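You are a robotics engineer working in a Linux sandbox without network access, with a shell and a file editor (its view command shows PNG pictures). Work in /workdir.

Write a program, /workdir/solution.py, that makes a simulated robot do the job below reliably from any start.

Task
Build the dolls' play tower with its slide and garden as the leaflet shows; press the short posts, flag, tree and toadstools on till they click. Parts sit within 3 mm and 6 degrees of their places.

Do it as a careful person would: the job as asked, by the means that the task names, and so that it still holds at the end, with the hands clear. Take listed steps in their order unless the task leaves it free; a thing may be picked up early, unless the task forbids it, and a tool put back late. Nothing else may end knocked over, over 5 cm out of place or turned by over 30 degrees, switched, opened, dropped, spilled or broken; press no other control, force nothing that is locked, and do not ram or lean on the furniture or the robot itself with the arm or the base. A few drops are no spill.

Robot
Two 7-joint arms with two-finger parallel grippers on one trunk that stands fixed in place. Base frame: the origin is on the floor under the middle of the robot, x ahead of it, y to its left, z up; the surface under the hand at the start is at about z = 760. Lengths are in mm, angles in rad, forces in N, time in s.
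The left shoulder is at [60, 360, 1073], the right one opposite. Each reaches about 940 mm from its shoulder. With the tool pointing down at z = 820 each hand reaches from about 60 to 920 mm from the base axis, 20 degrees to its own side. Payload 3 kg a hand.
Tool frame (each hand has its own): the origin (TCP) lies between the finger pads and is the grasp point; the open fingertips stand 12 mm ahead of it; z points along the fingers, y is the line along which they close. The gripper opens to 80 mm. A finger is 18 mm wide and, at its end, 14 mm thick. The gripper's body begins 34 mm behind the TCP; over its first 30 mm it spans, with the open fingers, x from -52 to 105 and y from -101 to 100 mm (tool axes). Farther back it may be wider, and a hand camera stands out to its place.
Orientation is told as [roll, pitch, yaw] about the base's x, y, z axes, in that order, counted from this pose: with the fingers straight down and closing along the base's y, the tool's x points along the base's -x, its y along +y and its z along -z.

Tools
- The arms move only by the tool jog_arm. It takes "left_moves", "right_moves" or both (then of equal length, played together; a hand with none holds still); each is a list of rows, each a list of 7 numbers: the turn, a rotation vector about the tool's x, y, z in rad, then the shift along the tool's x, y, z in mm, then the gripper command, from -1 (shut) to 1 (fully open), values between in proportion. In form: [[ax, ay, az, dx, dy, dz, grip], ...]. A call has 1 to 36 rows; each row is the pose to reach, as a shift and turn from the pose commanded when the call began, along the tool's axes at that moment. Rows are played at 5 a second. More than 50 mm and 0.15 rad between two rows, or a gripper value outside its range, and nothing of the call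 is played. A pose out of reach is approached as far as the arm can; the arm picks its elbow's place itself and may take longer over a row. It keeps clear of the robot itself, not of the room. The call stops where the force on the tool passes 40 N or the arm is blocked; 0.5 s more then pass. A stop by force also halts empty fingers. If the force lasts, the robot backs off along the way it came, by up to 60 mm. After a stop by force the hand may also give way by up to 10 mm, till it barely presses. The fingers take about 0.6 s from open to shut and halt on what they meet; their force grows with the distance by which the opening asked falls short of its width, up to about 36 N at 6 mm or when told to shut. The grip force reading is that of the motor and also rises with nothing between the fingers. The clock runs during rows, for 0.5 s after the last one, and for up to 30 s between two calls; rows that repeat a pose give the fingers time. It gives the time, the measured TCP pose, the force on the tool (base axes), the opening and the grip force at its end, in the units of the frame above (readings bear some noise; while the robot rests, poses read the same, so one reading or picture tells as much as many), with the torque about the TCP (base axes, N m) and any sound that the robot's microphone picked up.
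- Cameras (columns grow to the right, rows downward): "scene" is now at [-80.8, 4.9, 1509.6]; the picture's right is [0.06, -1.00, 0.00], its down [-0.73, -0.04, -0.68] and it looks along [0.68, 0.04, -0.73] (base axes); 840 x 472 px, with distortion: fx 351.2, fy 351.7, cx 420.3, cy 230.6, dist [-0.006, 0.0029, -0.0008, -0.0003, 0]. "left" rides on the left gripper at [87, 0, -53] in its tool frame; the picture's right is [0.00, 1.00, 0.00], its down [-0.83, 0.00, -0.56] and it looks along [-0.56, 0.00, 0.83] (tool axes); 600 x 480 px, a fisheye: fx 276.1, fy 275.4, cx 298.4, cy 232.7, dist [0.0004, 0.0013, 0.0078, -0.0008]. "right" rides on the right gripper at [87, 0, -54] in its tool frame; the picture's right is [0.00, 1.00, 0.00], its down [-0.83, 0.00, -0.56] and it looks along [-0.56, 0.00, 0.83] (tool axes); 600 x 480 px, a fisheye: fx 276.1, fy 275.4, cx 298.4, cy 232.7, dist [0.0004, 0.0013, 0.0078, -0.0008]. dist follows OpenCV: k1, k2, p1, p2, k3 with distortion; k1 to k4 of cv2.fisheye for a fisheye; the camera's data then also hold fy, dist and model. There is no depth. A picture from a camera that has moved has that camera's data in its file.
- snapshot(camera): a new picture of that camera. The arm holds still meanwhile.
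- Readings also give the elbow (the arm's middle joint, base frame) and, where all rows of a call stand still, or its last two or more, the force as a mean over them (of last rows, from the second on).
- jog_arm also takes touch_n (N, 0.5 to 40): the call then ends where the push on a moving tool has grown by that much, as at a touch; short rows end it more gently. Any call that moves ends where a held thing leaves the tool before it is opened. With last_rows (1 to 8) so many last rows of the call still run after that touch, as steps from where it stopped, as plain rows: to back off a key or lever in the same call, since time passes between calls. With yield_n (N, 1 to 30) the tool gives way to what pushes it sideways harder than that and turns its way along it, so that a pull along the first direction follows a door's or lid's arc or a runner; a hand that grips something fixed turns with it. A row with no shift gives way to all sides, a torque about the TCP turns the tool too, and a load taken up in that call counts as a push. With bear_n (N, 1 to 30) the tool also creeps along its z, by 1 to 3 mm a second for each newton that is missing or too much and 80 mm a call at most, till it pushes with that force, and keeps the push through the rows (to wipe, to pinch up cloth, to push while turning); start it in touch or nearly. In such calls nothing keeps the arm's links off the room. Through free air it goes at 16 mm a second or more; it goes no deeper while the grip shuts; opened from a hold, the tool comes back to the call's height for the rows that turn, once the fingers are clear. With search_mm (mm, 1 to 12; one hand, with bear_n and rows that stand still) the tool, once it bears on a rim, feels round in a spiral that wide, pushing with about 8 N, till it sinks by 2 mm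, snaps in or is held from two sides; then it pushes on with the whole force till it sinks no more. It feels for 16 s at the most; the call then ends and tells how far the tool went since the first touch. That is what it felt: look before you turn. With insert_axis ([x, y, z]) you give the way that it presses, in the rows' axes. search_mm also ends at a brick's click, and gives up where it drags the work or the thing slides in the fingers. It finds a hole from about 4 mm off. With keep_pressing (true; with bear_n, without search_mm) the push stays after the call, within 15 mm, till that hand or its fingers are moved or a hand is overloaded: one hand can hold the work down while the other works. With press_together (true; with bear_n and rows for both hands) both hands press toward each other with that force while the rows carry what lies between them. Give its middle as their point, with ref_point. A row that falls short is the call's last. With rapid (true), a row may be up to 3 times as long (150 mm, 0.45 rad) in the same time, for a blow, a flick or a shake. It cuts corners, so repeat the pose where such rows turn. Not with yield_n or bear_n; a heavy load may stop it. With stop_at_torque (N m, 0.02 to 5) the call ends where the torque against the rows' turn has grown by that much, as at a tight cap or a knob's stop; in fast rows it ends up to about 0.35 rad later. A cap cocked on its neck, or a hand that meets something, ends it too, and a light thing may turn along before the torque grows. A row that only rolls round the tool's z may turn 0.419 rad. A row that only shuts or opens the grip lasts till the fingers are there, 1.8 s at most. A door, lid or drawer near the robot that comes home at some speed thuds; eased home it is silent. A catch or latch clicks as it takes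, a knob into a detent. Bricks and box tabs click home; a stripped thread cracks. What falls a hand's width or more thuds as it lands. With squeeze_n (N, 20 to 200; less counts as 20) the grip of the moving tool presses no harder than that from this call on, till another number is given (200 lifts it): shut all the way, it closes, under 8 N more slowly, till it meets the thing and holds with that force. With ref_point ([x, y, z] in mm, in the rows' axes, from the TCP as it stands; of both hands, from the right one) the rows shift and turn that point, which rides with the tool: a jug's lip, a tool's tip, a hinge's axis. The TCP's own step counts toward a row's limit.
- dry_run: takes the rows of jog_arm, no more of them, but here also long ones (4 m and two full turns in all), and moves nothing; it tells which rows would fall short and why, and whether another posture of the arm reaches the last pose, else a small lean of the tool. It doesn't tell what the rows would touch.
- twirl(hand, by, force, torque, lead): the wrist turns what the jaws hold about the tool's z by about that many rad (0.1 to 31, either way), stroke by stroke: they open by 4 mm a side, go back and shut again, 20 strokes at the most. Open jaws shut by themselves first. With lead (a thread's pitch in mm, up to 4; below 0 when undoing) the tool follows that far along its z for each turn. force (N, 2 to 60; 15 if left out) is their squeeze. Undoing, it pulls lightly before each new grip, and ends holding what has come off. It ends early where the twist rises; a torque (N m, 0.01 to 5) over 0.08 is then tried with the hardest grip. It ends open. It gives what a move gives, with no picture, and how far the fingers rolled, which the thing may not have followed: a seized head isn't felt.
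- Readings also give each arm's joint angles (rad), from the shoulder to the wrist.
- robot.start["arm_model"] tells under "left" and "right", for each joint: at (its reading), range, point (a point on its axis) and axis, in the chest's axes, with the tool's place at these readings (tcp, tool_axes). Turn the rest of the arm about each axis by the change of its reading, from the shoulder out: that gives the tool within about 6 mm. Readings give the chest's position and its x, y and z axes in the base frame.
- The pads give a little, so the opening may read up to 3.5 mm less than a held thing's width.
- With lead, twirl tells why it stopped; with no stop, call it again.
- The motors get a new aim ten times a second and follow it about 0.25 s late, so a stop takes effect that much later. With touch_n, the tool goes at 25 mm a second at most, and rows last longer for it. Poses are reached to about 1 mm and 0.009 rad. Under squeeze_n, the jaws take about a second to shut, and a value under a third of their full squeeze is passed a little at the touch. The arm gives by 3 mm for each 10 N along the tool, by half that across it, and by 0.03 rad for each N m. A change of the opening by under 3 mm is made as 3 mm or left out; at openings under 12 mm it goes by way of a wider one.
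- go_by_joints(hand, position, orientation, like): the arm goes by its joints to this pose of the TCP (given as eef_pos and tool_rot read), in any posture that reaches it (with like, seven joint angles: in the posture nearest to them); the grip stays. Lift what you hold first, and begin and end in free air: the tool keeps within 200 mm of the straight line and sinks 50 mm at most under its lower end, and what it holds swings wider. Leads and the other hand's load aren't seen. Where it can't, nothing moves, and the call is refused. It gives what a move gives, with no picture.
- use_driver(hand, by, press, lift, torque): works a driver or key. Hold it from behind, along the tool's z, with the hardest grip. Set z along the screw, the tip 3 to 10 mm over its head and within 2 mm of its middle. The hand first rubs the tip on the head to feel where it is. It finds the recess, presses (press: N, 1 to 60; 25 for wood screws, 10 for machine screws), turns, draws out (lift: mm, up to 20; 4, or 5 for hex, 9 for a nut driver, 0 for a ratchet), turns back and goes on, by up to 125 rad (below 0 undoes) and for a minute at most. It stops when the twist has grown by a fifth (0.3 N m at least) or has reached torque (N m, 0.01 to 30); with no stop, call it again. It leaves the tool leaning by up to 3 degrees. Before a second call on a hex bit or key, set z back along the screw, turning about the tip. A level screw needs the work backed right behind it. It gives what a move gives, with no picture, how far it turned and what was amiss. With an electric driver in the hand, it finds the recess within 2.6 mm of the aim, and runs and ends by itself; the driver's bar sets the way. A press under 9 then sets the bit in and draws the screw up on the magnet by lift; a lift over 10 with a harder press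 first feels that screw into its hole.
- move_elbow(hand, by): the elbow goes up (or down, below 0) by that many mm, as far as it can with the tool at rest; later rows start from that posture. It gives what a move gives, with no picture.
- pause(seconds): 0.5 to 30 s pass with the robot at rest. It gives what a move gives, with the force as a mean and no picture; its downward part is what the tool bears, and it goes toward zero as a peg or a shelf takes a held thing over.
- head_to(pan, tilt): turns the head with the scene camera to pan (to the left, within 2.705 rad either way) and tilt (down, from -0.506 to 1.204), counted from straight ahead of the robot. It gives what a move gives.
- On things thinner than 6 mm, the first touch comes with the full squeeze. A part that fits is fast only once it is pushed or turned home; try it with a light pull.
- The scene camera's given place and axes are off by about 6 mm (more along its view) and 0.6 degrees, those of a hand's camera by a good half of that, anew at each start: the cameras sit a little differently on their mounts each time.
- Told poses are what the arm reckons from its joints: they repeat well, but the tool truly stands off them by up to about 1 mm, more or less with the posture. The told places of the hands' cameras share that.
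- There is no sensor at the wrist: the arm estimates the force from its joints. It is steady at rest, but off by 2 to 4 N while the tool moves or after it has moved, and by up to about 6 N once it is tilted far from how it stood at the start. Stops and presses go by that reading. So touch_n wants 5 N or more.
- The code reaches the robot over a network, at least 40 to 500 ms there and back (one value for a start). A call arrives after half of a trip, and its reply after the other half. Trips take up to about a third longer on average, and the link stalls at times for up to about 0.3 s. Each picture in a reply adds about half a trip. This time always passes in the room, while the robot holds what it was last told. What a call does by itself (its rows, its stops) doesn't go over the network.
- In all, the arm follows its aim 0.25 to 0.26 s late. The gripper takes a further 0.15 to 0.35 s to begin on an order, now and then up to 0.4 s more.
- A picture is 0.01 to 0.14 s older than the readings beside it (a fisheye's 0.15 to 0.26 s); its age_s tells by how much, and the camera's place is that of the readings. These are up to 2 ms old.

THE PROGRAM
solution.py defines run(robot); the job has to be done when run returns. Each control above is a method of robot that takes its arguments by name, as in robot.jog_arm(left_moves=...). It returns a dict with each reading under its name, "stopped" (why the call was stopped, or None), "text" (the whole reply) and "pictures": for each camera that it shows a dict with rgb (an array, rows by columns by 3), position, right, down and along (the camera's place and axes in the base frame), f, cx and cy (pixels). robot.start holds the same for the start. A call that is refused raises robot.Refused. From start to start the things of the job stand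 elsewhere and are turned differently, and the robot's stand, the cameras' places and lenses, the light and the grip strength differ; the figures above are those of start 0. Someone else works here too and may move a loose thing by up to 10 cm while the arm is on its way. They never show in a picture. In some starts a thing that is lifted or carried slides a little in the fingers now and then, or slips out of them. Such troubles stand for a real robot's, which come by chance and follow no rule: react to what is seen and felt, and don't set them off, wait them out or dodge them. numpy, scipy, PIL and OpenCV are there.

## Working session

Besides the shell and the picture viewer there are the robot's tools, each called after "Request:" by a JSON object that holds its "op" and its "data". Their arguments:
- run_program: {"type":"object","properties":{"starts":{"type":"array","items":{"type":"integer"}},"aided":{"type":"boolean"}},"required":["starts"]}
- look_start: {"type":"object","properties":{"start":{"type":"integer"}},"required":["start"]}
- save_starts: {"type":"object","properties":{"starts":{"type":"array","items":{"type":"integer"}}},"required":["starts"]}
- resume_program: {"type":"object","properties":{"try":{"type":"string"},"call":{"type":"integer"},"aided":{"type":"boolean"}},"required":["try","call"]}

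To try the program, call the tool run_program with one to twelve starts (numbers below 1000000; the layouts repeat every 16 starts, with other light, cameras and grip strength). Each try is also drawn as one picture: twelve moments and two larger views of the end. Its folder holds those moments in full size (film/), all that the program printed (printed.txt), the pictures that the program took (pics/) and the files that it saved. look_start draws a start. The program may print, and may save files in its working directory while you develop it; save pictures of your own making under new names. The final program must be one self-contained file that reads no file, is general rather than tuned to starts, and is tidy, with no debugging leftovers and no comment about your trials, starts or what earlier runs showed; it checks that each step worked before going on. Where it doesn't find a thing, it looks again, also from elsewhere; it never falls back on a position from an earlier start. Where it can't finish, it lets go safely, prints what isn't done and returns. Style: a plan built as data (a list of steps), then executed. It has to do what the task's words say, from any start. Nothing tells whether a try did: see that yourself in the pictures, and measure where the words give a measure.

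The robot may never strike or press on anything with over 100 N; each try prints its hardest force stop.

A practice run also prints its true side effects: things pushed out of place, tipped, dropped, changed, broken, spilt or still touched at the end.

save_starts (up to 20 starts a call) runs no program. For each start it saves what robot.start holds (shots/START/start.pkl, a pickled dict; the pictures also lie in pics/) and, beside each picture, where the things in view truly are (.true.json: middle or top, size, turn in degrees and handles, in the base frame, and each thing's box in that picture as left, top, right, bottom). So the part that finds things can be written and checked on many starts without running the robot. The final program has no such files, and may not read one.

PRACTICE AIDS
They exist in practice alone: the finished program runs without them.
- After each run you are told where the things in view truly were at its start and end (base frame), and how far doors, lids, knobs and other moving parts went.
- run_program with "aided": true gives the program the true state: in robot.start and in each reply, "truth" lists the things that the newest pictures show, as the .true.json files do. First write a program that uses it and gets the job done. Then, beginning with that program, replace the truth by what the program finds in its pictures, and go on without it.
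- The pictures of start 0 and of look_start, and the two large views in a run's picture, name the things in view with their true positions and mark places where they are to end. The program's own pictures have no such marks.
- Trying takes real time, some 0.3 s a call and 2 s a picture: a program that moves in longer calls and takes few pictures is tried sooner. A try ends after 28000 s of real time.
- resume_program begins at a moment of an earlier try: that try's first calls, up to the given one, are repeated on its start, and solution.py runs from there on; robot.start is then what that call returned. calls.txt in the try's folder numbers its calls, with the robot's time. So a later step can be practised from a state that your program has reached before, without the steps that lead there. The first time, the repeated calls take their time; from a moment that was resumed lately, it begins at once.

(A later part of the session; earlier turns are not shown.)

```bash
cd /workdir; cat src/d_arm.py src/e_table.py
```

```text
# ---------------------------------------------------------------------------
# The arms
# ---------------------------------------------------------------------------

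FULL_OPENING = 80.0
WRIST_BACK, WRIST_OFFSET = 207.0, 88.0
UPPER_ARM, FOREARM = 326.6, 392.8
LONGEST_STRETCH = 708.0
SPIN_RANGE = (-201 * DEG, 112 * DEG)
GIVE = 0.55                   # mm for each newton
GUARD = 9.0                   # the force at which a move near things ends
TOUCHED, OVERLOADED, LEFT_THE_TOOL = "changed by as much as was asked", "passed its limit", "left the tool"


@cache
def hand_boxes(opening):
    """The hand as (lowest corner, highest corner) of boxes in the tool's frame, each mirrored in y; pads first."""
    inner = opening / 2
    return np.array([
        [(-9, inner, -7), (9, inner + 14, 12)],
        [(-10, inner + 1, -15), (10, inner + 19, -7)],
        [(-11, inner + 3, -34), (11, inner + 26, -15)],
        [(-22, -103, -75), (22, 103, -34)],
        [(-32, -103, -112), (32, 103, -75)],
        [(-53, -17, -85), (-20, 17, -44)],
        [(75, -15, -88), (112, 15, -46)],
        [(20, -15, -105), (100, 15, -80)],
        [(-46, -90, -160), (46, 90, -112)],
        [(-48, -48, -270), (48, 48, -160)],
    ], np.float32)


# The dark pads as they show with the fingers wide open.
OPEN_PADS = [Shape([box((-9.3, 9.9), (side * 40.55, side * 49.1), (-5.5, 8.5))]) for side in (1, -1)]


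def hand_in_view(opening):
    """The fingers and the palm, which hide a part of each picture."""
    pieces = [box(*corners.T) for corners in hand_boxes(opening)[:4]]
    return Shape(pieces + [piece * [1, -1, 1] for piece in pieces[:3]], 200)


class Trouble(Exception):
    """A move or a check that did not work."""


class Changed(Trouble):
    """Something is no longer where it was."""


class Arm:
    """One arm with its gripper and camera: what it can reach, and the calls that move it."""

    def __init__(self, robot, name):
        self.robot, self.name = robot, name
        self.side = 1 if name == "left" else -1
        self.shoulder = np.add(robot.start["chest position"], robot.start["arm_model"][name]["point"][1])
        self.clicks = 0
        self._read(robot.start)
        self.opening = FULL_OPENING
        self.camera = inverse(self.pose) @ told_pose(robot.start["pictures"][name])
        self.mount = np.eye(4)
        self.white_balance = white_balance(robot.start["pictures"][name])
        self.failures = []        # the tool's poses at which something did not work

    def _read(self, reply):
        self.reply = reply
        self.pose = shift(*reply[f"{self.name}_eef_pos"])
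        self.pose[:3, :3] = Rotation.from_euler("xyz", reply[f"{self.name}_tool_rot"]).as_matrix() @ FINGERS_DOWN[:3, :3]
        self.width = reply[f"{self.name}_width"]
        self.force = np.array(reply[f"{self.name}_ft_force"], float)
        self.clicks += any(sound in str(reply.get("heard")) for sound in ("snap", "click"))
        if reply.get("heard"):
            trace("heard", reply["heard"])

    def _inward(self, position, axis):
        """The direction across the tool's axis in which the wrist joins the forearm."""
        toward = self.shoulder - position + WRIST_BACK * axis
        return unit(toward - axis * (toward @ axis))

    def wrist(self, pose):
        position, axis = pose[:3, 3], pose[:3, 2]
        return position - WRIST_BACK * axis + WRIST_OFFSET * self._inward(position, axis)

    def stretch(self, pose):
        return float(np.linalg.norm(self.wrist(pose) - self.shoulder))

    def spin(self, pose):
        """About the angle of the last joint, counted alike for both arms."""
        inward = self._inward(pose[:3, 3], pose[:3, 2])
        middle = sum(SPIN_RANGE) / 2
        return wrap(self.side * math.atan2(inward @ pose[:3, 1], inward @ pose[:3, 0]) - middle) + middle

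    def posed(self, position, axis, spin):
        """The tool's pose with this position, direction and angle of the last joint."""
        inward = self._inward(position, axis)
        pose = shift(*position)
        pose[:3, :3] = np.column_stack([inward, np.cross(axis, inward), axis])
        return pose @ turn(z=-self.side * spin)

    def reaches(self, pose):
        return self.stretch(pose) < LONGEST_STRETCH and SPIN_RANGE[0] < self.spin(pose) < SPIN_RANGE[1]

    def drawn_in(self, pose):
        """The pose, moved level toward the shoulder as far as is needed to reach it."""
        offset = self.wrist(pose) - self.shoulder
        excess = np.linalg.norm(offset[:2]) - math.sqrt((LONGEST_STRETCH - 2) ** 2 - offset[2] ** 2)
        return shift(*-unit(offset[:2]) * max(excess, 0)) @ pose

    def forearm(self, pose):
        """Points along the forearm, from the wrist on, with the elbow up."""
        wrist = self.wrist(pose)
        span = np.linalg.norm(self.shoulder - wrist)
        along = (self.shoulder - wrist) / span
        cosine = min((FOREARM ** 2 + span ** 2 - UPPER_ARM ** 2) / (2 * FOREARM * span), 1)
        direction = cosine * along + 0.5 * math.sqrt(1 - cosine ** 2) * unit(UP - along * along[2])
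        return wrist + np.outer([0, 70, 140, 210], direction)

    def between(self, start, goal, share):
        """The pose a share of the way from start to goal that keeps the last joint in its range."""
        spins = self.spin(start), self.spin(goal)
        if angle_between(start, goal) < 0.3 and abs(spins[1] - spins[0]) < math.pi:
            return blend(start, goal, share)
        position, axis, spin = (a + (b - a) * share for a, b in ((start[:3, 3], goal[:3, 3]), (start[:3, 2], goal[:3, 2]), spins))
        return self.posed(position, unit(axis), spin)

    def through(self, waypoints, step, angle=0.14):
        """Poses through the waypoints, with the first of them, no farther apart than step and angle."""
        poses = waypoints[:1]
        for start, goal in zip(waypoints, waypoints[1:]):
            count, leg = math.ceil(max(distance(start, goal) / step, 1)), None
            while not leg or max(map(angle_between, leg, leg[1:])) > angle:
                leg = [self.between(start, goal, share) for share in np.linspace(0, 1, count + 1)]
                count += 1 + count // 8
            if distance(start, goal) > 0.01 or angle_between(start, goal) > 1e-4:
                poses += leg[1:]
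        return poses

    def outlook(self, target, distance_off, spin, tilt):
        """The tool's pose from which the camera looks at the target, as nearly as the arm reaches."""
        toward = target - self.shoulder
        pose = turn(z=math.atan2(toward[1], toward[0]) + self.side * spin) @ turn(y=tilt) @ FINGERS_DOWN
        pose[:3, 3] = target - apply(pose @ self.camera, UP * distance_off)
        return self.drawn_in(pose)

    def _rows(self, poses):
        steps = [inverse(self.pose) @ pose for pose in poses]
        return [[*map(float, rotation_vector(step)), *map(float, step[:3, 3]), self.opening / 40 - 1] for step in steps]

    def play(self, poses, **options):
        """Plays the poses as rows. Gives the reason if the arm stopped on the way."""
        for first in range(0, len(poses), 36):
            self._read(self.robot.jog_arm(**{f"{self.name}_moves": self._rows(poses[first:first + 36])}, **options))
            if self.reply["stopped"]:
                return self.reply["stopped"]
        return None

    def path(self, waypoints, step):
        """Rows through the waypoints, easing round each."""
        poses = []
        for start, goal in zip([self.pose] + waypoints, waypoints):
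            leg = self.through([start, goal], step)[1:]
            poses += leg + leg[-1:]
        return poses + waypoints[-1:]

    def expect(self, goal):
        if distance(self.pose, goal) > 10 or angle_between(self.pose, goal) > 0.07:
            trace("short", distance(self.pose, goal), angle_between(self.pose, goal), self.reply["text"][-300:])
            raise Trouble("the arm fell short")

    def move(self, waypoints, step):
        stopped = self.play(self.path(waypoints, step))
        if stopped:
            raise Trouble(stopped)
        self.expect(waypoints[-1])

    def touch(self, poses, force):
        """Plays the poses till the force has grown by so much. Tells whether it has."""
        stopped = self.play(poses, touch_n=force)
        if stopped and TOUCHED not in stopped and OVERLOADED not in stopped:
            raise Trouble(stopped)
        return bool(stopped)

    def ease(self, waypoints, step=20.0):
        """Moves near things, and gives up if something resists twice in the same place."""
        poses, touched = self.path(waypoints, step), []
        while self.touch(poses, GUARD):
            trace("touched", round(distance(waypoints[-1], self.pose), 1), self.force)
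            if len(touched) > 2 or any(distance(place, self.pose) < 2 for place in touched):
                raise Trouble("the hand met something")
            touched.append(self.pose)
            poses = poses[min(range(len(poses)), key=lambda k: distance(poses[k], self.pose)):]
        self.expect(waypoints[-1])

    def push(self, way, force):
        """Goes slowly along a vector till the force has grown by so much. Tells whether it has."""
        return self.touch(self.path([shift(*way) @ self.pose], 1.0), force)

    def press(self, force):
        """Presses down from a touch, a little toward the shoulder, since the arm gives way outward under load."""
        inward = unit((self.shoulder - self.pose[:3, 3]) * [1, 1, 0])
        missing = max(force - max(self.force[2], 0), 5)
        self.push((0.15 * inward - UP) * (GIVE * missing + 3), missing)

    def grip(self, opening):
        self.opening = float(np.clip(opening, 0, FULL_OPENING))
        self.play([self.pose] * 2)

    def look(self):
        view = View(self.robot.snapshot(camera=self.name)["pictures"][self.name], self)
        self.pose = view.tool = view.told @ inverse(self.camera)
        view.hand = hand_in_view(self.width)
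        return view


# ---------------------------------------------------------------------------
# What lies on the table, as far as the pictures have shown it
# ---------------------------------------------------------------------------

# How far a thing may be expected from its pose: shifts along x, y, z and turns about them.
LYING = (6, 6, 1.0, 0.003, 0.003, 0.12)
SEATED = (1, 1, 4, 0.02, 0.02, 0.05)
ANYHOW = (6, 6, 6, 0.15, 0.15, 0.15)


@dataclass(eq=False)
class Thing:
    kind: Kind
    pose: np.ndarray
    doubt: float = 6.0        # how far off the pose may be
    step: Step = None         # the step that built it in
    clicked: bool = False
    lost: bool = False
    searches: int = 0

    @property
    def middle(self):
        return apply(self.pose, self.kind.solid.middle)

    def outside(self, points):
        """How far the points lie beside the thing's outline on the table; below 0 within it."""
        return (np.abs(apply(inverse(self.pose), points)[..., :2]) - self.kind.solid.high[:2]).max(-1)


def varied(kind, pose, values):
    """The pose, shifted and turned about the kind's middle along the axes in which it is given."""
    middle = apply(pose, kind.solid.middle)
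    return shift(*middle) @ nudge(values) @ shift(*-middle) @ pose


def offset_between(kind, pose, other):
    """The distance and the angle between two poses of a kind, leaving out the turns that do not change it."""
    gap = float(np.linalg.norm(apply(pose, kind.solid.middle) - apply(other, kind.solid.middle)))
    if not kind.folds:
        return gap, lean(inverse(pose) @ other)
    return gap, min(angle_between(pose @ alike, other) for alike in kind.turns)


def aligned(kind, pose, like):
    """Of the poses in which the kind looks the same as at pose, the one that is turned most nearly as like is."""
    if kind.folds:
        return min((pose @ alike for alike in kind.turns), key=lambda option: angle_between(option, like))
    between = inverse(pose) @ like
    return pose @ turn(z=math.atan2(between[1, 0] - between[0, 1], between[0, 0] + between[1, 1]))


class Table:
    def __init__(self):
        self.height = 760.0
        self.plate = None
        self.trays, self.parts = [], []
        self.clutter = np.zeros((0, 3), np.float32)
        self.bare_spots, self.holders = [], []

    @property
    def things(self):
        return self.parts + [self.plate] * (self.plate is not None)

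    def level(self, pose):
        """The pose that lies flat on the table where the given one does."""
        return shift(*pose[:2, 3], self.height) @ turn(z=heading(pose))

    def floor(self, points):
        """The height of the table, tray or plate under the points."""
        heights = np.full(points.shape[:-1], self.height)
        for tray in self.trays:
            heights[tray.outside(points) < 0] = self.height + TRAY_FLOOR
        if self.plate:
            heights[self.plate.outside(points) < 0] = self.height + PLATE_TOP
        return heights

    def beyond_work(self, points):
        """How far the points lie beside or behind the trays and the plate, where other people's things stand."""
        bases = self.trays + [self.plate] * (self.plate is not None)
        if not bases:
            return np.full(points.shape[:-1], 200.0)
        gaps = np.min([base.outside(points) for base in bases], axis=0)
        front = min(apply(base.pose, base.kind.solid.corners)[:, 0].min() for base in bases)
        return np.minimum(gaps, points[..., 0] - front)

    def map_clutter(self, views):
        """Keeps the points near the work that stand on the table and through which no view shows a bare surface."""
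        grid = level_grid(8.0)[:, :, None] + np.outer(self.height + np.arange(16, 270, 8.0), UP)
        beyond = self.beyond_work(grid[:, :, 0])
        nearby = (beyond > 8) & (beyond < 140)
        points = grid[nearby]
        hidden, bare = np.zeros(points.shape[:2]), np.zeros(points.shape[:2], bool)
        for view in views:
            pixels = view.pixels(apply(inverse(view.pose), points))
            shown = sample(view.open_part, pixels) > 0.9
            surface = np.maximum.reduce([view.likely(colour) for colour in ("white", "sand", "lawn")])
            clear = sample(cv2.blur(surface, (7, 7)), pixels) > 0.85
            bare |= shown & clear
            hidden += shown & ~clear
        filled = np.zeros(grid.shape[:3], bool)
        filled[nearby] = ~bare & (hidden >= 3)
        lumps = ndimage.label(ndimage.binary_dilation(filled), np.ones((3, 3, 3)))[0]
        self.clutter = grid[filled & np.isin(lumps, lumps[:, :, :3])].astype(np.float32)

    def map_bare_spots(self, views):
        """Keeps places in front of the work where the table is bare all round."""
        grid = level_grid(8.0) + UP * self.height
        votes, voters = 0, 0.5
        for view in views:
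            pixels = view.pixels(apply(inverse(view.pose), grid))
            shown = sample(view.open_part, pixels) > 0.9
            votes, voters = votes + shown * sample(view.likely("white"), pixels), voters + shown
        bare = ndimage.binary_erosion(votes / voters > 0.6, np.ones((17, 17)), border_value=1)
        spots = grid[::7, ::7][bare[::7, ::7]]
        self.bare_spots = spots[(self.beyond_work(spots) < 0) & (np.abs(spots[:, 1]) < 330)]

    def obstacles(self, without=(), ahead=()):
        """Points all over the things that the hand and its load must keep clear of, once the steps ahead are done."""
        clouds = [apply(thing.pose, thing.kind.solid.surface) for thing in self.parts if thing not in without]
        clouds += [apply(self.seat(step), step.kind.solid.surface) for step in ahead]
        if self.plate:
            clouds.append(apply(self.plate.pose, PLATE.solid.surface[PLATE.solid.surface[:, 2] > PLATE_TOP + 1]))
        clouds += [apply(tray.pose, TRAY_RIM.surface) for tray in self.trays]
        return np.vstack(clouds + [[0, 0, 0]]).astype(np.float32)

    def blockers(self, view, kind, pose, without=None):
        """The hand and the things that may hide a part of the kind at this pose, in the camera's frame."""
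        to_camera = inverse(view.pose)
        target = apply(to_camera @ pose, kind.solid.middle)
        found = [(view.hand, to_camera @ view.tool)]
        for thing in self.parts:
            middle, radius = apply(to_camera, thing.middle), thing.kind.solid.radius
            along = np.clip(middle @ unit(target), 0, np.linalg.norm(target))
            if thing is not without and np.linalg.norm(middle - along * unit(target)) < radius + kind.solid.radius:
                found.append((thing.kind.solid, to_camera @ thing.pose))
        return found

    def sights(self, views, kind, pose, without=None):
        """What there is to fit of a kind at about this pose."""
        looks = kind.looks + [(PLATE_HOLES, "dark")] * (kind is PLATE)
        return [(view, shape, colour, blockers) for view in views
                for blockers in [self.blockers(view, kind, pose, without)] for shape, colour in looks]

    def fitted(self, views, kind, pose, sigmas=LYING, reaches=(6, 3, 2), without=None):
        """The pose near the given one that the views show, and how well they do."""
        sights = self.sights(views, kind, pose, without)
        to_cameras = [inverse(sight[0].pose) for sight in sights]

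        def poses_at(values):
            moved = varied(kind, pose, values)
            return [to_camera @ moved for to_camera in to_cameras]

        result = fit(sights, poses_at, sigmas, reaches)
        return varied(kind, pose, result.values), result

    def overlaps(self, kind, pose, without=None):
        """Whether a kind at this pose would be in the same place as a known thing."""
        points = apply(pose, kind.solid.surface[::5])
        middle = apply(pose, kind.solid.middle)
        for thing in self.trays if kind is TRAY else self.parts:
            apart = np.linalg.norm(thing.middle - middle)
            if thing is without or thing.lost or apart > thing.kind.solid.radius + kind.solid.radius:
                continue
            if apart < 10 or (thing.kind.solid.gap(apply(inverse(thing.pose), points)) < -1).mean() > 0.03:
                return True
        return False

    def search(self, views, kind, allowed=None, rests=None, without=None):
        """Yields the poses at which the views show the kind, best guess first; allowed picks the places to try."""
        if kind in (TRAY, PLATE):
            found = flat_guesses(views, kind, self.height)
        else:
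            found = [guess for rest in rests or [shift(z=kind.raised)] for guess in guesses(views, kind, rest, self.floor, allowed)]
        found.sort(key=lambda guess: -guess[0])
        tried = []
        while found and found[0][0] > 0.15 and len(tried) < 10:
            place = apply(found[0][1], kind.solid.middle)
            here = [np.linalg.norm(apply(pose, kind.solid.middle) - place) < 0.6 * kind.solid.radius for _, pose in found]
            rivals = []
            for (score, pose), near in zip(found, here):
                if near and score > 0.6 * found[0][0] and len(rivals) < 4:
                    if all(offset_between(kind, pose, rival)[1] > 0.45 for rival in rivals):
                        rivals.append(pose)
            found = [guess for guess, near in zip(found, here) if not near]
            tried.append(place)
            fits = [self.fitted(views, kind, pose, reaches=(8, 5, 3, 2), without=without) for pose in rivals]
            pose, result = max(fits, key=lambda pair: pair[1].score)
            shows = result.share > 0.3 if kind is TRAY else result.good and result.filled > 0.7
            if shows and result.matched > 25 and not self.overlaps(kind, pose, without):
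                yield pose, result

    def locate(self, views, thing, allowed):
        """Seeks a lost thing in the views, however it may lie. Tells whether it was found."""
        kind, found = thing.kind, []
        pose, result = self.fitted(views, kind, thing.pose, without=thing)
        if result.sure and result.matched > 80 and not self.overlaps(kind, pose, thing):
            self.update(thing, pose, 4.0)
            trace("still there", kind.name)
            return True
        for rests in [None] + [[rest] for rest in kind.rests if kind is not PLATE]:
            for pose, result in islice(self.search(views, kind, allowed, rests, thing), 2):
                free, better = self.fitted(views, kind, pose, ANYHOW, (8, 5, 3, 2), thing)
                found.append((free, better) if better.score > 1.2 * result.score else (pose, result))
        trace("locate", kind.name, *[f"{p[:3, 3].round()} {lean(p) / DEG:.0f} {r.share:.2f} {r.filled:.2f} {r.matched:.0f}" for p, r in found])
        if found:
            pose, _ = max(found, key=lambda pair: pair[1].score * pair[1].share * (1.3 if lean(pair[0]) < 0.2 else 1))
            self.update(thing, pose, 4.0)
        return bool(found)

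    def update(self, thing, pose, doubt):
        thing.doubt, thing.lost, thing.searches = doubt, False, 0
        if thing is self.plate:
            self.move_plate(pose)
        else:
            thing.pose = aligned(thing.kind, pose, thing.pose)

    def follow(self, view, thing):
        """Brings a thing's pose up to date from a view. Tells whether it is not where it was."""
        kind, sight = thing.kind, view.pose[:3, 3] - thing.middle
        doubt = 2 + sight @ sight / (60 * max(sight[2], 1))
        if doubt > 14:
            return False
        pose, result = self.fitted([view], kind, thing.pose, reaches=(10, 5, 3, 2), without=thing)
        if result.sought < 50:
            return False
        if not result.sure and result.filled < 0.75:
            rest = shift(*-thing.pose[:2, 3], -self.floor(thing.middle[None])[0]) @ thing.pose
            for other, better in islice(self.search([view], kind, around(thing.middle, 130), [rest], thing), 1):
                if better.sure and better.share > result.share + 0.15:
                    pose, result = other, better
        if not result.good:
            trace("unsure", kind.name, round(result.share, 2), round(result.filled, 2), round(result.sought), round(doubt))
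            thing.lost = result.filled < 0.45 and result.sought > 80 and doubt < 10
            return thing.lost
        gap, angle = offset_between(kind, thing.pose, pose)
        moved = gap > doubt + thing.doubt or (angle > 0.2 and result.sure)
        if moved:
            trace("moved", kind.name, (pose - thing.pose)[:3, 3], round(angle, 2), round(result.share, 2), round(doubt))
        if moved or doubt < 1.2 * thing.doubt:
            self.update(thing, pose, doubt)
        return moved

    def review(self, view, things):
        """Follows those of the things that are loose, and raises Changed if one of them has been moved."""
        moved = [thing.kind.name for thing in things if not (thing.step or thing.lost) and self.follow(view, thing)]
        if moved:
            raise Changed(f"not where it was: {', '.join(moved)}")

    def seat(self, step):
        return self.plate.pose @ step.seat

    def sits(self, part, step):
        gap, angle = offset_between(part.kind, part.pose, self.seat(step))
        height = part.middle[2] - apply(self.seat(step), part.kind.solid.middle)[2]
        return part.kind is step.kind and not part.lost and gap < 3.5 and height < 2.5 and angle < 0.1

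    def depth(self, part):
        """How deep the part stands in one of its seats."""
        offsets = [(step, (part.pose - self.seat(step))[:3, 3]) for step in PLAN if step.kind is part.kind]
        return max([step.travel - z for step, (x, y, z) in offsets if math.hypot(x, y) < 6 and z > -6] + [0.0])

    def stands(self, part):
        """Lists (cost, pose) where the part could be set aside upright, best first."""
        others = np.array([other.middle[:2] for other in self.parts if other is not part]
                          + [self.seat(step)[:2, 3] for step in PLAN])
        found = [(4.0, pose) for kind, pose in self.holders
                 if kind is part.kind and np.linalg.norm(others - pose[:2, 3], axis=1).min() > 20]
        for spot in self.bare_spots if part.kind.stands else []:
            room = np.linalg.norm(others - spot[:2], axis=1).min()
            cost = (max(170 - room, 0) / 30) ** 2 + (np.linalg.norm(spot - self.plate.middle) / 300) ** 2
            yaws = np.arange(0, 2 * math.pi / part.kind.folds, math.pi / 2) if part.kind.folds else [0]
            found += [(cost, shift(*spot) @ turn(z=yaw)) for yaw in yaws]
        return sorted(found, key=lambda stand: stand[0])[:20]

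    def move_plate(self, pose):
        """Takes a new pose of the plate, with what is built on it."""
        pose = self.level(pose)
        for part in self.parts:
            if part.step:
                part.pose = pose @ inverse(self.plate.pose) @ part.pose
        self.plate.pose = pose


def anywhere(points):
    return np.ones(points.shape[:-1], bool)


def around(place, radius):
    return lambda points: np.linalg.norm(points[..., :2] - place[:2], axis=-1) < radius
```

```bash
cd /workdir; cat src/f_planner.py src/g_survey.py
```

```text
# ---------------------------------------------------------------------------
# Choosing grips and ways
# ---------------------------------------------------------------------------

# The least gap that each of the hand's boxes keeps from other things.
BOX_GAPS = np.array([1.5, 2, 2, 3, 4, 4, 5, 5, 6, 8], np.float32)
# By how much those gaps may be cut where there is no other way.
SQUEEZE = 1.3
FOREARM_RADIUS = 70.0
GREATEST_LEAN = 62 * DEG
TILTS = [0] + [sign * tilt for tilt in [*range(8, 65, 8), *range(75, 166, 15)] for sign in (1, -1)] + [180]
# How far back along its fingers the hand stops to look before it takes a part and after it has let go.
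STAND_OFF = shift(z=-45)
# How far a part rises plumb once it is free of what held it.
LIFT = 14.0


def box_gaps(boxes, points):
    """The distance from each box, mirrored in y, to the nearest of the points."""
    points = points[(points[:, 2] < 45) & (np.abs(points[:, :2]) < 145).all(1)]
    x, y, z = points[:, 0], np.abs(points[:, 1]), points[:, 2]
    squares = sum(np.maximum(np.maximum(boxes[:, 0, k, None] - along, along - boxes[:, 1, k, None]), 0) ** 2
                  for k, along in enumerate((x, y, z)))
    return np.sqrt(squares.min(1, initial=900))


def in_frame(pose, points):
    return (points - pose[:3, 3].astype(np.float32)) @ pose[:3, :3].astype(np.float32)


@cache
def swept_boxes(opening):
    """The hand's boxes with all the room that they pass through on the way in along the fingers."""
    boxes = hand_boxes(opening).copy()
    boxes[:, 0, 2] = -400
    return boxes


@cache
def hand_corners(opening):
    corners = np.array([box(*corners.T) for corners in hand_boxes(opening)])
    return np.concatenate([corners, corners * [1, -1, 1]], axis=1)


@dataclass(eq=False)
class Grip:
    pinch: Pinch
    frame: np.ndarray         # at the pinch, with y from pad to pad, in the part's frame
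    tool: np.ndarray          # in the part's frame
    opening: float
    cost: float


@cache
def grips(kind):
    """The ways in which the hand fits round a kind of part, simplest first."""
    found = []
    for pinch in kind.pinches:
        for yaw in pinch.yaws:
            for tilt in TILTS:
                for rank, back in enumerate(pinch.backs):
                    frame = shift(*pinch.point) @ turn(z=yaw * DEG)
                    tool = frame @ turn(y=tilt * DEG) @ FINGERS_DOWN @ shift(z=-back)
                    cost = pinch.cost + 0.6 * rank + min((tilt / 25) ** 2, 2 + abs(tilt) / 20)
                    grip = Grip(pinch, frame, tool, max(pinch.width + 11, 15.0), cost)
                    points = in_frame(tool, kind.solid.surface.astype(np.float32))
                    if (box_gaps(swept_boxes(grip.opening), points).min() > 1
                            and box_gaps(hand_boxes(pinch.width + 1)[1:], points).min() > 0.5):
                        found.append(grip)
    return sorted(found, key=lambda grip: grip.cost)


def presses(kind):
    """The ways in which the fingertips can stand just over a kind of part to press on it."""
    height, opening = kind.head
    pinch = Pinch((0, 0, height), opening)
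    frames = [shift(z=height + 5) @ turn(z=yaw) for yaw in (0, math.pi)]
    return [Grip(pinch, frame, frame @ turn(y=tilt * DEG) @ FINGERS_DOWN @ shift(z=-12), opening, (tilt / 8) ** 2)
            for frame in frames for tilt in TILTS[:7]]


@dataclass
class Reach:
    """One hand's way to hold a part where it lies, or where it is to lie."""
    arm: Arm
    grip: Grip
    part: np.ndarray
    tool: np.ndarray
    cost: float


@dataclass
class Move:
    """A part's way from where it lies to its seat, or to where it is set aside."""
    part: Thing
    take: Reach
    put: Reach
    cost: float
    step: Step = None


class Planner:
    """Judges poses and ways of the hands among the things on the table, leaving out those that are handled."""

    def __init__(self, table, *handled, ahead=()):
        self.table = table
        self.points = table.obstacles(handled, ahead)
        self.crops, self.known = {}, {}

    def near(self, pose):
        """The obstacles and the clutter that a hand at about this pose could touch."""
        cell = tuple((pose[:3, 3] / 20).round())
        if cell not in self.crops:
            middle = np.array(cell) * 20
            self.crops[cell] = [points[(np.linalg.norm(points[:, :2] - middle[:2], axis=1) < 300) & (points[:, 2] > middle[2] - 90)]
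                                for points in (self.points, self.table.clutter)]
        return self.crops[cell]

    def room(self, arm, pose, opening, swept=False):
        """By how much the hand and forearm stay clear of the kit and the surface, and of the clutter."""
        boxes = swept_boxes(opening) if swept else hand_boxes(opening)
        corners = apply(pose, hand_corners(opening))
        above = (corners[..., 2] - self.table.floor(corners)).min(1) - BOX_GAPS
        if above.min() < -SQUEEZE:
            return float(above.min()), 0.0
        forearm = arm.forearm(pose).astype(np.float32)
        rooms = []
        for points in self.near(pose):
            high = points[points[:, 2] > forearm[:, 2].min() - FOREARM_RADIUS - 25]
            to_forearm = np.linalg.norm(high[:, None] - forearm, axis=2).min(initial=forearm[:, 2].min() - self.table.height - 30)
            rooms.append(min((box_gaps(boxes, in_frame(pose, points)) - BOX_GAPS).min(), to_forearm - FOREARM_RADIUS))
        return float(min(rooms[0], above[2:].min(), above[:2].min() if above[:2].min() < 0 else math.inf)), float(rooms[1])

    def overhang(self, pose, opening):
        """How far the hand stands out low over the part of the table where other things are."""
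        corners = apply(pose, hand_corners(opening)).reshape(-1, 3)
        lowness = np.clip((self.table.height + 270 - corners[:, 2]) / 120, 0, 1)
        return float(max((self.table.beyond_work(corners) * lowness).max(), 0))

    def strain(self, arm, pose, opening, lift, bound):
        """How awkward a pose is from which the hand rises straight by lift; infinite if that is over bound."""
        raised = shift(z=lift) @ pose
        if pose[2, 2] > -math.cos(GREATEST_LEAN) or not all(map(arm.reaches, (pose, raised, pose @ STAND_OFF))):
            return math.inf
        spin = arm.spin(pose)
        cost = ((max(abs(arm.stretch(raised) - 490) - 160, 0) / 40) ** 2 + 0.05 * abs(spin)
                + 3 * max(1 - min(spin - SPIN_RANGE[0], SPIN_RANGE[1] - spin) / 0.4, 0) ** 2
                + (max(self.overhang(pose, opening) - 20, 0) / 45) ** 2
                + sum(3.0 for bad in arm.failures if distance(pose, bad) < 15 and angle_between(pose, bad) < 0.2))
        for at in (pose, raised):
            if cost >= bound:
                return math.inf
            room, to_clutter = self.room(arm, at, opening, swept=True)
            if room < -SQUEEZE:
                return math.inf
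            cost += 0.5 * (max(7 - room, 0) / 4) ** 2 + 12 * max(-room, 0) + (max(12 - to_clutter, 0) / 4) ** 2
        return cost if cost < bound else math.inf

    def reach(self, arm, grip, kind, pose, lift, bound=math.inf, taking=False):
        """The least awkward way to hold a part at a pose with this grip, or None."""
        key = arm, grip, pose.tobytes(), lift
        best, tried = self.known.get(key, (None, 0.0))
        if not best and tried < bound:
            tried, cant = bound, grip.pinch.cant * DEG * taking
            for askew in (0, cant, -cant) if cant else (0,):
                for alike in kind.turns:
                    tool, extra = pose @ alike @ grip.tool @ turn(x=askew), 3.0 * (askew != 0)
                    cost = extra + self.strain(arm, tool, grip.opening, lift, (best.cost if best else bound) - extra)
                    if cost < math.inf:
                        best = Reach(arm, grip, pose @ alike, tool, cost)
            self.known[key] = best, tried
        return best if best and best.cost < bound else None

    def transfer(self, arms, part, target, travel, bound):
        """The best move under a bound of cost that brings a part to a pose in one grip, or None."""
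        best, lift = None, self.table.depth(part) + LIFT
        for grip in grips(part.kind):
            for arm in arms:
                take = self.reach(arm, grip, part.kind, part.pose, lift, bound - grip.cost, taking=True)
                put = take and self.reach(arm, grip, part.kind, target, travel + LIFT, bound - grip.cost - take.cost)
                if put:
                    best = Move(part, take, put, grip.cost + take.cost + put.cost)
                    bound = best.cost
        return best

    @cached_property
    def tree(self):
        return cKDTree(np.vstack([self.points, self.table.clutter]))

    def least_room(self, arm, poses, opening, load):
        """The least room along the poses for the hand and for its load, given as points in the tool's frame."""
        least = math.inf
        for pose in poses:
            least = min(least, *self.room(arm, pose, opening))
            if load is not None:
                points = apply(pose, load)
                least = min(least, self.tree.query(points, distance_upper_bound=30)[0].min() - 2,
                            (points[:, 2] - self.table.floor(points)).min())
        return least

    def way_up(self, arm, pose, height, opening, load=None):
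        """Waypoints from a pose up to a height, plumb or back along the fingers."""
        rise = max(height - pose[2, 3], 0)
        ways = []
        for direction in (UP, -pose[:3, 2])[::1 if load is not None else -1]:
            poses = [shift(*direction * part / direction[2]) @ pose for part in np.linspace(0, rise, int(rise / 12) + 2)]
            way = [within for within in poses if arm.reaches(within)][-1:] + [arm.drawn_in(poses[-1])]
            room = self.least_room(arm, arm.through([pose] + way, 12)[1:], opening, load)
            ways.append((room, way))
            if room > 3:
                break
        return max(ways, key=lambda pair: pair[0])[1]

    def route(self, arm, goal, opening, load=None):
        """Waypoints up from where the hand is, across and down to the goal."""
        lowest = max(arm.pose[2, 3], goal[2, 3])
        for height in np.arange(lowest, max(lowest + 1, self.table.height + 480), 20):
            up, down = (self.way_up(arm, end, height, opening, load) for end in (arm.pose, goal))
            across = arm.through([up[-1], down[-1]], 25)
            overhangs = [self.overhang(pose, opening) for pose in across]
            if (max(overhangs) < max(overhangs[0], overhangs[-1], 25) + 10 and all(map(arm.reaches, across[1:]))
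                    and all(self.least_room(arm, [pose], opening, load) > 16 for pose in across)):
                return up + down[::-1] + [goal]
        raise Trouble("there is no free way for the hand")


# ---------------------------------------------------------------------------
# Moving about and looking
# ---------------------------------------------------------------------------

# Views round a place: the spin and tilt of the hand (degrees) and the camera's distance.
CALIBRATION_VIEWS = [(0, 0, 260), (75, 25, 215), (0, -18, 290), (-85, 5, 250), (-170, 32, 200), (-170, 0, 250)]
SEARCH_VIEWS = [(0, 20, 270), (-85, 5, 270), (-170, 15, 250)]
LOOKOUTS = [(540, 330), (620, 110), (760, 330), (420, 200)]
# The pictures tell the table's height no better than this; within it, the told height holds.
HEIGHT_DOUBT = 3.5
# How far the tool may truly stand from its told pose.
POSTURE_SLACK = (0.6, 0.6, 0.6, 0.0015, 0.0015, 0.0015)


class Surveyor:
    """Moves the hands freely and keeps the table's state up to date."""

    def __init__(self, robot):
        self.arms = [Arm(robot, "left"), Arm(robot, "right")]
        self.table = Table()
        self.hold = None

    def upright(self, arm, x, y, height):
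        """The pose with the fingers down at a height above the table, as nearly as the arm reaches."""
        return arm.drawn_in(arm.posed(np.array([x, y, self.table.height + height]), -UP, 0.0))

    def travel(self, arm, goal):
        """Takes a hand, with what it holds, to a pose in free air."""
        hold = self.hold
        if hold and hold.arm is arm:
            arm.move(Planner(self.table, hold.part).route(arm, goal, hold.width, hold.load), 30)
        else:
            arm.move(Planner(self.table).route(arm, goal, arm.opening), 38)

    def look(self, arm):
        view = arm.look()
        if self.hold:
            self.hold.part.pose = self.hold.pose
        return view

    def glance(self, arm, pose):
        """A view from a pose, or from as near to it as the hand gets."""
        planner = Planner(self.table)
        for _ in range(12):
            if min(planner.room(arm, pose, FULL_OPENING)) > 20 + 40 * bool(self.hold):
                break
            pose = arm.drawn_in(shift(z=20) @ pose)
        with suppress(Trouble):
            self.travel(arm, pose)
        return self.look(arm)

    def look_round(self, arm, place, outlooks):
        self.call_up(arm)
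        return [self.glance(arm, arm.outlook(place, away, spin * DEG, tilt * DEG)) for spin, tilt, away in outlooks]

    def park(self, arm):
        rest = self.upright(arm, 380, arm.side * 520, 340)
        if distance(arm.pose, rest) > 20:
            self.travel(arm, rest)

    def call_up(self, arm):
        """Gets the other hand out of the way."""
        for other in self.arms:
            if other is not arm:
                self.park(other)

    def nearest_arm(self, place):
        return self.hold.arm if self.hold else min(self.arms, key=lambda arm: np.linalg.norm(arm.shoulder - place))

    def find_bases(self):
        """Finds the plate and the trays; gives the views that were taken."""
        table, views = self.table, []
        for x, y in LOOKOUTS:
            for arm in sorted(self.arms, key=lambda arm: -abs(arm.pose[1, 3])):
                if abs(y) < 250:
                    self.call_up(arm)
                views.append(self.glance(arm, self.upright(arm, x, arm.side * y, 330)))
            table.plate = next((Thing(PLATE, pose) for pose, _ in table.search(views, PLATE)), None)
            table.trays = []
            for pose, _ in table.search(views, TRAY):
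                table.trays.append(Thing(TRAY, pose))
            if table.plate and len(table.trays) >= 2:
                break
        if not table.plate:
            raise Trouble("the plate is not to be seen")
        return views

    def calibrate(self, arm, views):
        """Finds how the camera really sits on the hand, from the finger pads and the plate in these views."""
        table = self.table
        for leeway, reaches in ((3.0, (20, 12, 6, 3)), (0.02, (4, 3, 2))):
            plate, mount = table.level(table.plate.pose), arm.mount
            sights = table.sights(views, PLATE, plate)
            pads = [(view, pad, "dark", []) for view in views for pad in OPEN_PADS]

            def poses_at(values):
                camera, moved = arm.camera @ mount @ nudge(values[:6]), varied(PLATE, plate, values[6:12])
                slack = dict(zip(views, values[12:].reshape(-1, 6)))
                seen = {view: inverse(view.tool @ nudge(slack[view]) @ camera) @ moved for view in views}
                return [seen[sight[0]] for sight in sights] + [inverse(camera)] * len(pads)

            sigmas = (3, 3, 4, 0.007, 0.007, 0.007) + (8, 8, leeway, 0.001, 0.001, 0.05) + POSTURE_SLACK * len(views)
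            result = fit(sights + pads, poses_at, sigmas, reaches)
            if result.share < 0.65:
                raise Trouble("the views of the plate do not agree")
            arm.mount = mount @ nudge(result.values[:6])
            table.plate.pose = varied(PLATE, plate, result.values[6:12])
            if abs(result.values[8]) > HEIGHT_DOUBT:
                table.height = table.plate.pose[2, 3]
        trace(arm.name, arm.mount[:3, 3], rotation_vector(arm.mount) / DEG, round(result.share, 2), table.plate.pose[:3, 3])

    def view_tray(self, arm, tray):
        x, y = tray.middle[:2]
        return [self.glance(arm, self.upright(arm, x + ahead, y + arm.side * outward, height))
                for ahead, outward, height in ((-100, -30, 220), (-30, 110, 290), (120, 90, 290), (90, -40, 220))]

    def take_stock(self, views, allowed):
        """Adds the parts of the kit that are still missing, where the views show them."""
        for kind, count in KIT:
            missing = count - sum(part.kind is kind for part in self.table.parts)
            for pose, _ in islice(self.table.search(views, kind, allowed), missing):
                self.table.parts.append(Thing(kind, pose))

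    def survey(self):
        """Finds the plate, the trays, the parts and what stands round them."""
        table = self.table
        views, tray_views = self.find_bases(), {}
        for arm in self.arms:
            views += self.look_round(arm, table.plate.middle, CALIBRATION_VIEWS)
            self.calibrate(arm, views[-len(CALIBRATION_VIEWS):])
            for tray in table.trays:
                if tray.middle[1] * arm.side > 0:
                    tray_views[tray] = self.view_tray(arm, tray)
        for tray, seen in tray_views.items():
            tray.pose = table.level(table.fitted(seen, TRAY, table.level(tray.pose), reaches=(10, 5, 3))[0])
            self.take_stock(seen, lambda points: tray.outside(points) < 5)
            views += seen
        table.map_clutter(views)
        table.map_bare_spots(views)
        table.holders = [(part.kind, part.pose) for part in table.parts if not part.kind.stands]
        for kind, count in KIT:
            missing = count - sum(part.kind is kind for part in table.parts)
            table.parts += [Thing(kind, shift(*table.plate.middle[:2], 0), lost=True) for _ in range(missing)]

    def prepare(self):
        """Surveys the table, afresh if the views do not agree."""
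        for attempts_left in (2, 1, 0):
            try:
                return self.survey()
            except Trouble as trouble:
                if not attempts_left:
                    raise
                print(f"survey: {trouble}")
                self.table = Table()

    def find(self, thing):
        """Looks for a lost thing round its last place, then over the rest of the work."""
        table = self.table
        front = [table.plate.middle + [-220, y, 0] for y in (-170, 170)]
        places = [base.middle for base in table.trays + [table.plate]] + front
        places = [thing.middle] + sorted(places, key=lambda place: np.linalg.norm(place - thing.middle))
        thing.searches += 1
        for x, y, _ in places:
            place = np.array([x, y, table.height + 20])
            views = self.look_round(self.nearest_arm(place), place, SEARCH_VIEWS)
            if table.locate(views, thing, lambda points: around(place, 260)(points) & (table.beyond_work(points) < 110)):
                with suppress(Changed):
                    table.review(views[0], self.others(thing))
                return

    def others(self, *without):
        """The things on the table, but for these and what is held."""
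        return [thing for thing in self.table.things if thing not in without and not (self.hold and thing is self.hold.part)]
```

```bash
cd /workdir; cat src/h_hands.py
```

```text
# ---------------------------------------------------------------------------
# Taking a part and setting it down
# ---------------------------------------------------------------------------

# How far a part may sit from its pose in the fingers: as it was taken, after it has sunk, and after it has swung too.
AS_TAKEN = (1.5, 0.7, 0.8, 0.01, 0.03, 0.03)
SUNK = (1.5, 0.7, 8, 0.01, 0.03, 0.03)
SWUNG = (3, 0.7, 6, 0.02, 0.25, 0.05)
SWINGS = [(0, 0, z, 0, angle, 0) for z in (0, -10) for angle in (0, 0.35, -0.35, 0.7, -0.7)]
# How far the plate, and the parts that take another, may show from their poses.
PLATE_SEEN = (4, 4, 0.5, 0.002, 0.002, 0.03)
HOST_SEEN = (1.5, 1.5, 0.5, 0.004, 0.004, 0.02)
# Places to try round a seat: toward the camera, where it judges worst, and across.
PECKS = [(0, 0, 0)] + [(sign * x, sign * y, 0) for x, y in ((1.8, 0), (0.9, 1.4), (0.9, -1.4), (3.6, 0), (2.7, 1.4), (2.7, -1.4))
                       for sign in (1, -1)]
IN_SEAT = 3.5
CLICK_FORCES = (18, 27, 33)
CLOSE_VIEWS = [(0, 0, 170), (-85, 5, 170), (-170, 5, 170)]


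@dataclass
class Hold:
    """A part between the fingers."""
    arm: Arm
    part: Thing
    grip: Grip
    inside: np.ndarray        # the part's pose in the tool's frame
    setbacks: int = 0

    @property
    def pose(self):
        return self.arm.pose @ self.inside

    @property
    def width(self):
        return self.grip.pinch.width

    @property
    def load(self):
        return apply(self.inside, self.part.kind.solid.surface[::3])

    @property
    def firm(self):
        """Whether the fingers still stand as far apart as the part is wide."""
        return self.arm.width > max(self.width - 4, 0.5 * self.width)

    def tool_for(self, seat, height):
        """The tool's pose at which the part stands at a height over a seat."""
        return shift(z=height) @ aligned(self.part.kind, seat, self.pose) @ inverse(self.inside)


class Handler(Surveyor):
    """Picks and places parts under the eye of the hand's camera."""

    aim = None                # the reach that a hand is on its way to

    def approach(self, part, reach):
        """Brings the open hand to a part, measuring on the way where it lies."""
        table, arm, self.aim = self.table, reach.arm, reach
        part.pose = reach.part
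        relative = inverse(part.pose) @ reach.tool
        self.call_up(arm)
        arm.opening = reach.grip.opening
        ready = reach.tool @ STAND_OFF
        way = Planner(table).way_up(arm, ready, ready[2, 3] + 60, arm.opening)
        self.travel(arm, way.pop())
        views = [self.look(arm)]
        table.review(views[-1], table.things)
        arm.ease(way + [part.pose @ relative @ STAND_OFF])
        views.append(self.look(arm))
        table.review(views[-1], [part])
        pose, result = table.fitted(views, part.kind, part.pose, (3, 3, 0.6, 0.003, 0.003, 0.1), (6, 3, 2), part)
        trace("part", result.values.round(2), round(result.share, 2), round(result.filled, 2), round(result.matched))
        if not result.good:
            part.lost = True
            raise Trouble(f"the {part.kind.name} does not show clearly")
        part.pose = aligned(part.kind, pose, reach.part)
        tool = part.pose @ relative
        arm.ease([tool @ shift(z=-36), tool], 8)

    def pick(self, part, take):
        arm, grip = take.arm, take.grip
        self.approach(part, take)
        arm.grip(0)
        if abs(arm.width + 0.5 - grip.pinch.width) > min(3.5, 0.6 * grip.pinch.width):
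            raise Trouble(f"the fingers shut to {arm.width:.1f} mm")
        x, _, z = apply(inverse(arm.pose) @ part.pose, grip.pinch.point) - apply(inverse(grip.tool), grip.pinch.point)
        self.hold, part.clicked = Hold(arm, part, grip, shift(x, 0, z) @ inverse(grip.tool)), False

    def lift(self):
        hold = self.hold
        hold.part.pose = hold.pose
        hold.arm.ease([shift(z=self.table.depth(hold.part) + LIFT) @ hold.arm.pose], 8)

    def inspect_hold(self, view):
        """Measures how the part sits between the fingers."""
        hold, kind = self.hold, self.hold.part.kind
        to_camera = inverse(view.pose) @ view.tool
        sights = self.table.sights([view], kind, view.tool @ hold.inside, hold.part)

        def inside(values):
            return hold.inside @ hold.grip.frame @ nudge(values) @ inverse(hold.grip.frame)

        def fitted(sigmas, reaches, start=None):
            return fit(sights, lambda values: [to_camera @ inside(values)] * len(sights), sigmas, reaches, start, 0.6)

        result = firm = fitted(AS_TAKEN, (6, 3, 2))
        for sigmas, start in [(SUNK, None)] + [(SWUNG, start) for start in SWINGS]:
            if start is None or not result.sure and (kind is not RAILING or not result.good):
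                other = fitted(sigmas, (30, 14, 6, 3, 2), start)
                if other.against(result.values) > 8 + 2 * result.against(other.values) and other.filled > result.filled - 0.1:
                    result = other
        trace("hold", *[f"{r.values[:3].round(1)} {(r.values[3:] / DEG).round(1)} {r.share:.2f} {r.filled:.2f} {r.matched:.0f}" for r in [firm] + [result] * (result is not firm)], "SLID" * (result is not firm))
        if not hold.firm or result.share < 0.35:
            raise Trouble("the part is not seen between the fingers")
        hold.inside = inside(result.values)
        hold.part.pose = hold.pose

    def measure_plate(self, views):
        """Brings the plate's pose up to date. Gives the shift by which the views show it off that level pose."""
        table = self.table
        table.review(views[-1], [table.plate])
        pose, result = table.fitted(views, PLATE, table.plate.pose, PLATE_SEEN, (10, 5, 3, 2))
        trace("plate", result.values[:3], result.values[3:] / DEG, round(result.share, 2), round(result.matched))
        if not result.good:
            table.plate.lost = True
            raise Changed("the plate is not where it was")
        table.move_plate(pose)
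        return pose @ inverse(table.plate.pose)

    def find_seat(self, views, step):
        """Where the part has to go, as the plate and the parts that take it show in the views."""
        table = self.table
        seat = self.measure_plate(views) @ table.seat(step)
        sights, poses = [], []
        for host in table.parts:
            if host.step and host.kind is step.host:
                found = table.sights(views, host.kind, host.pose, host)
                sights += found
                poses += [inverse(table.seat(step)) @ host.pose] * len(found)
        if not sights:
            return seat

        def poses_at(values):
            return [inverse(sight[0].pose) @ seat @ nudge(values) @ pose for sight, pose in zip(sights, poses)]

        result = fit(sights, poses_at, HOST_SEEN, (10, 6, 3, 2))
        trace("host", result.values[:3], result.values[3:] / DEG, round(result.share, 2), round(result.matched))
        return seat @ nudge(result.values)

    def carry(self, move):
        """Brings the held part to just over its goal, measuring both on the way. Gives the goal's pose."""
        hold, step, self.aim = self.hold, move.step, move.put
        arm, kind = hold.arm, hold.part.kind
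        travel = step.travel if step else HOLDER_DEPTH * (not kind.stands)
        ready = shift(z=travel + LIFT) @ move.put.tool
        way = Planner(self.table, hold.part).way_up(arm, ready, ready[2, 3] + 35, hold.width, hold.load)
        self.travel(arm, way[-1])
        views, goal = [], move.put.part
        for height in (None, travel + LIFT, travel + 4):
            if height:
                arm.ease([hold.tool_for(goal, height)], 12)
            views = views[-1:] + [self.look(arm)]
            self.inspect_hold(views[-1])
            if not height:
                self.table.review(views[-1], self.others())
            if step:
                goal = self.find_seat(views, step)
            trace("off", (hold.pose - goal)[:3, 3], round(offset_between(kind, goal, hold.pose)[1] / DEG, 1))
            tool = hold.tool_for(goal, 0)
            if not arm.reaches(tool) or Planner(self.table, hold.part).room(arm, tool, hold.grip.opening)[0] < -2:
                raise Changed("the part has slid, so that the hand has no room")
        return goal

    def line_up(self, seat, height):
        """Brings the held part exactly over a seat, coming down to it each time so that the joints rest alike."""
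        hold = self.hold
        for _ in range(3):
            goal = hold.tool_for(seat, height)
            if np.linalg.norm((hold.pose - seat)[:2, 3]) < 0.35 and angle_between(goal, hold.arm.pose) < 0.007:
                break
            hold.arm.move([shift(z=5) @ goal, goal], 10)
        trace("lined", (hold.pose - seat)[:3, 3], round(angle_between(goal, hold.arm.pose) / DEG, 1))

    def sink(self, seat):
        """Lowers the held part till it touches. Gives its height over the seat."""
        hold = self.hold
        hold.arm.push(-UP * (max((hold.pose - seat)[2, 3], 0) + 6), 6)
        trace("sunk", (hold.pose - seat)[:3, 3], hold.arm.force)
        return (hold.pose - seat)[2, 3]

    def insert(self, seat, travel):
        """Lets the held part down into its seat; where it meets a rim, tries round about and then feels for it."""
        arm, rim = self.hold.arm, math.inf
        across = turn(z=heading(arm.pose))
        for peck in PECKS:
            self.line_up(shift(*apply(across, peck)) @ seat, travel + 4)
            height = self.sink(seat)
            if IN_SEAT < height < rim - 0.4:
                rim = height
                arm.press(12)
                height = self.sink(seat)
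            if height < IN_SEAT:
                return
        self.line_up(seat, travel + 4)
        self.sink(seat)
        arm.play([arm.pose] * 2, bear_n=10, search_mm=6, insert_axis=[float(v) for v in -arm.pose[2, :3]])
        trace("search", (self.hold.pose - seat)[:3, 3], arm.reply["stopped"])
        if self.sink(seat) > IN_SEAT:
            raise Trouble("the part does not go in")

    def click(self, arm, heard_before):
        """Presses harder and harder till a click is heard or the fingers slide. Tells whether one was heard."""
        lowest = arm.pose[2, 3] - 5
        for force in CLICK_FORCES:
            if arm.clicks == heard_before and arm.pose[2, 3] > lowest:
                arm.press(force)
                trace("press", force, round(arm.pose[2, 3] - lowest - 5, 1), arm.force)
        return arm.clicks > heard_before

    def release(self):
        """Opens the fingers and draws them back."""
        hold, self.hold = self.hold, None
        hold.arm.grip(hold.grip.opening)
        hold.arm.ease([hold.arm.pose @ STAND_OFF])

    def place(self, move):
        hold, step = self.hold, move.step
        arm, part = hold.arm, hold.part
        goal, heard_before = self.carry(move), arm.clicks
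        if step:
            self.insert(goal, step.travel)
            if step.clicks:
                part.clicked = self.click(arm, heard_before)
            else:
                arm.press(9)
        elif part.kind.stands:
            self.sink(goal)
        else:
            self.insert(goal, HOLDER_DEPTH)
        part.pose, part.doubt = aligned(part.kind, goal, hold.pose), 2.0
        self.release()
        if step:
            self.check_seat(part, step, arm, self.look_back(arm, part))
        else:
            self.table.review(self.look(arm), [part])

    def misplaced(self, views, placed):
        """Measures the (part, step) pairs that should be in their seats. Lists the parts that are seen not to be."""
        table, found = self.table, []
        offset = self.measure_plate(views)
        for part, step in placed:
            seat = aligned(part.kind, table.seat(step), part.pose)
            _, result = table.fitted(views, part.kind, offset @ seat, SEATED, (14, 8, 4, 2), part)
            trace("placed", step.name, result.values[:3], result.values[3:] / DEG, round(result.share, 2), round(result.filled, 2), round(result.matched), "plate", table.plate.pose[:3, 3])
            shown = Thing(part.kind, varied(part.kind, seat, result.values), lost=not result.good)
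            if result.sought > 60 and not table.sits(shown, step):
                found.append(part)
        return found

    def check_seat(self, part, step, arm, views):
        """Makes sure that a part sits in its seat: by these views, or else by more from all round."""
        table = self.table
        part.pose = aligned(part.kind, table.seat(step), part.pose)
        if self.misplaced(views, [(part, step)]):
            views = self.look_round(arm, part.middle, CLOSE_VIEWS)
            if self.misplaced(views, [(part, step)]):
                pose, result = table.fitted(views, part.kind, part.pose, ANYHOW, (16, 8, 4, 2), part)
                part.step, part.pose, part.lost = None, pose, not result.good
                raise Trouble(f"the {part.kind.name} does not sit in its place")
        part.pose = aligned(part.kind, table.seat(step), part.pose)

    def look_back(self, arm, part):
        """Views of a part that the hand has just left: from where the hand is, and from a quarter turn round."""
        spin = arm.spin(arm.pose) / DEG
        return [self.look(arm)] + self.look_round(arm, part.middle, [(spin - math.copysign(85, spin + 45), 5, 170)])

    def press_home(self, part, step):
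        """Presses with the fingertips on a part that stands in its seat but has not clicked."""
        planner = Planner(self.table, part)
        reaches = [planner.reach(arm, grip, part.kind, part.pose, LIFT) for arm in self.arms for grip in presses(part.kind)]
        reach = min(filter(None, reaches), key=lambda reach: reach.cost + reach.grip.cost, default=None)
        if not reach:
            raise Trouble(f"no hand can press on the {part.kind.name}")
        arm, heard_before = reach.arm, reach.arm.clicks
        self.approach(part, reach)
        arm.push(-UP * 14, 6)
        part.clicked = self.click(arm, heard_before)
        arm.ease([arm.pose @ STAND_OFF])
        self.check_seat(part, step, arm, self.look_back(arm, part))

    def lay_down(self):
        """Lays the held part on a bare piece of the table, just as it is held."""
        hold, table = self.hold, self.table
        arm = hold.arm
        others = np.array([thing.middle for thing in self.others()])
        spot = min(table.bare_spots, default=hold.pose[:3, 3],
                   key=lambda spot: np.linalg.norm(spot - arm.pose[:3, 3]) - 3 * min(np.linalg.norm(others - spot, axis=1).min(), 150))
        above = arm.posed(spot, unit(arm.pose[:3, 2]), arm.spin(arm.pose))
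        lowest = apply(above, np.vstack([hold.load, *hand_corners(hold.width)]))[:, 2].min()
        self.travel(arm, shift(z=table.height + 30 - lowest) @ above)
        arm.touch(arm.path([shift(z=-45) @ arm.pose], 2.0), 6)
        hold.part.pose, hold.part.lost = hold.pose, True
        self.release()

    def recover(self, trouble):
        """Brings the hand that was at work into a safe state and sees what has become of the things near it."""
        hold, aim, self.aim = self.hold, self.aim, None
        if aim and not isinstance(trouble, Changed) and LEFT_THE_TOOL not in str(trouble):
            aim.arm.failures.append(aim.tool)
            if hold:
                hold.setbacks += 1
        if hold:
            hold.arm.grip(0)
            if hold.firm:
                self.lift()
                return
            self.hold, part = None, hold.part
            part.pose, part.lost = shift(z=self.table.height - hold.pose[2, 3]) @ hold.pose, True
        if aim:
            arm = aim.arm
            arm.grip(aim.grip.opening)
            if min(Planner(self.table).room(arm, arm.pose, arm.opening)) < 12:
                arm.ease([arm.pose @ STAND_OFF])
            self.table.review(self.look(arm), self.others())
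```

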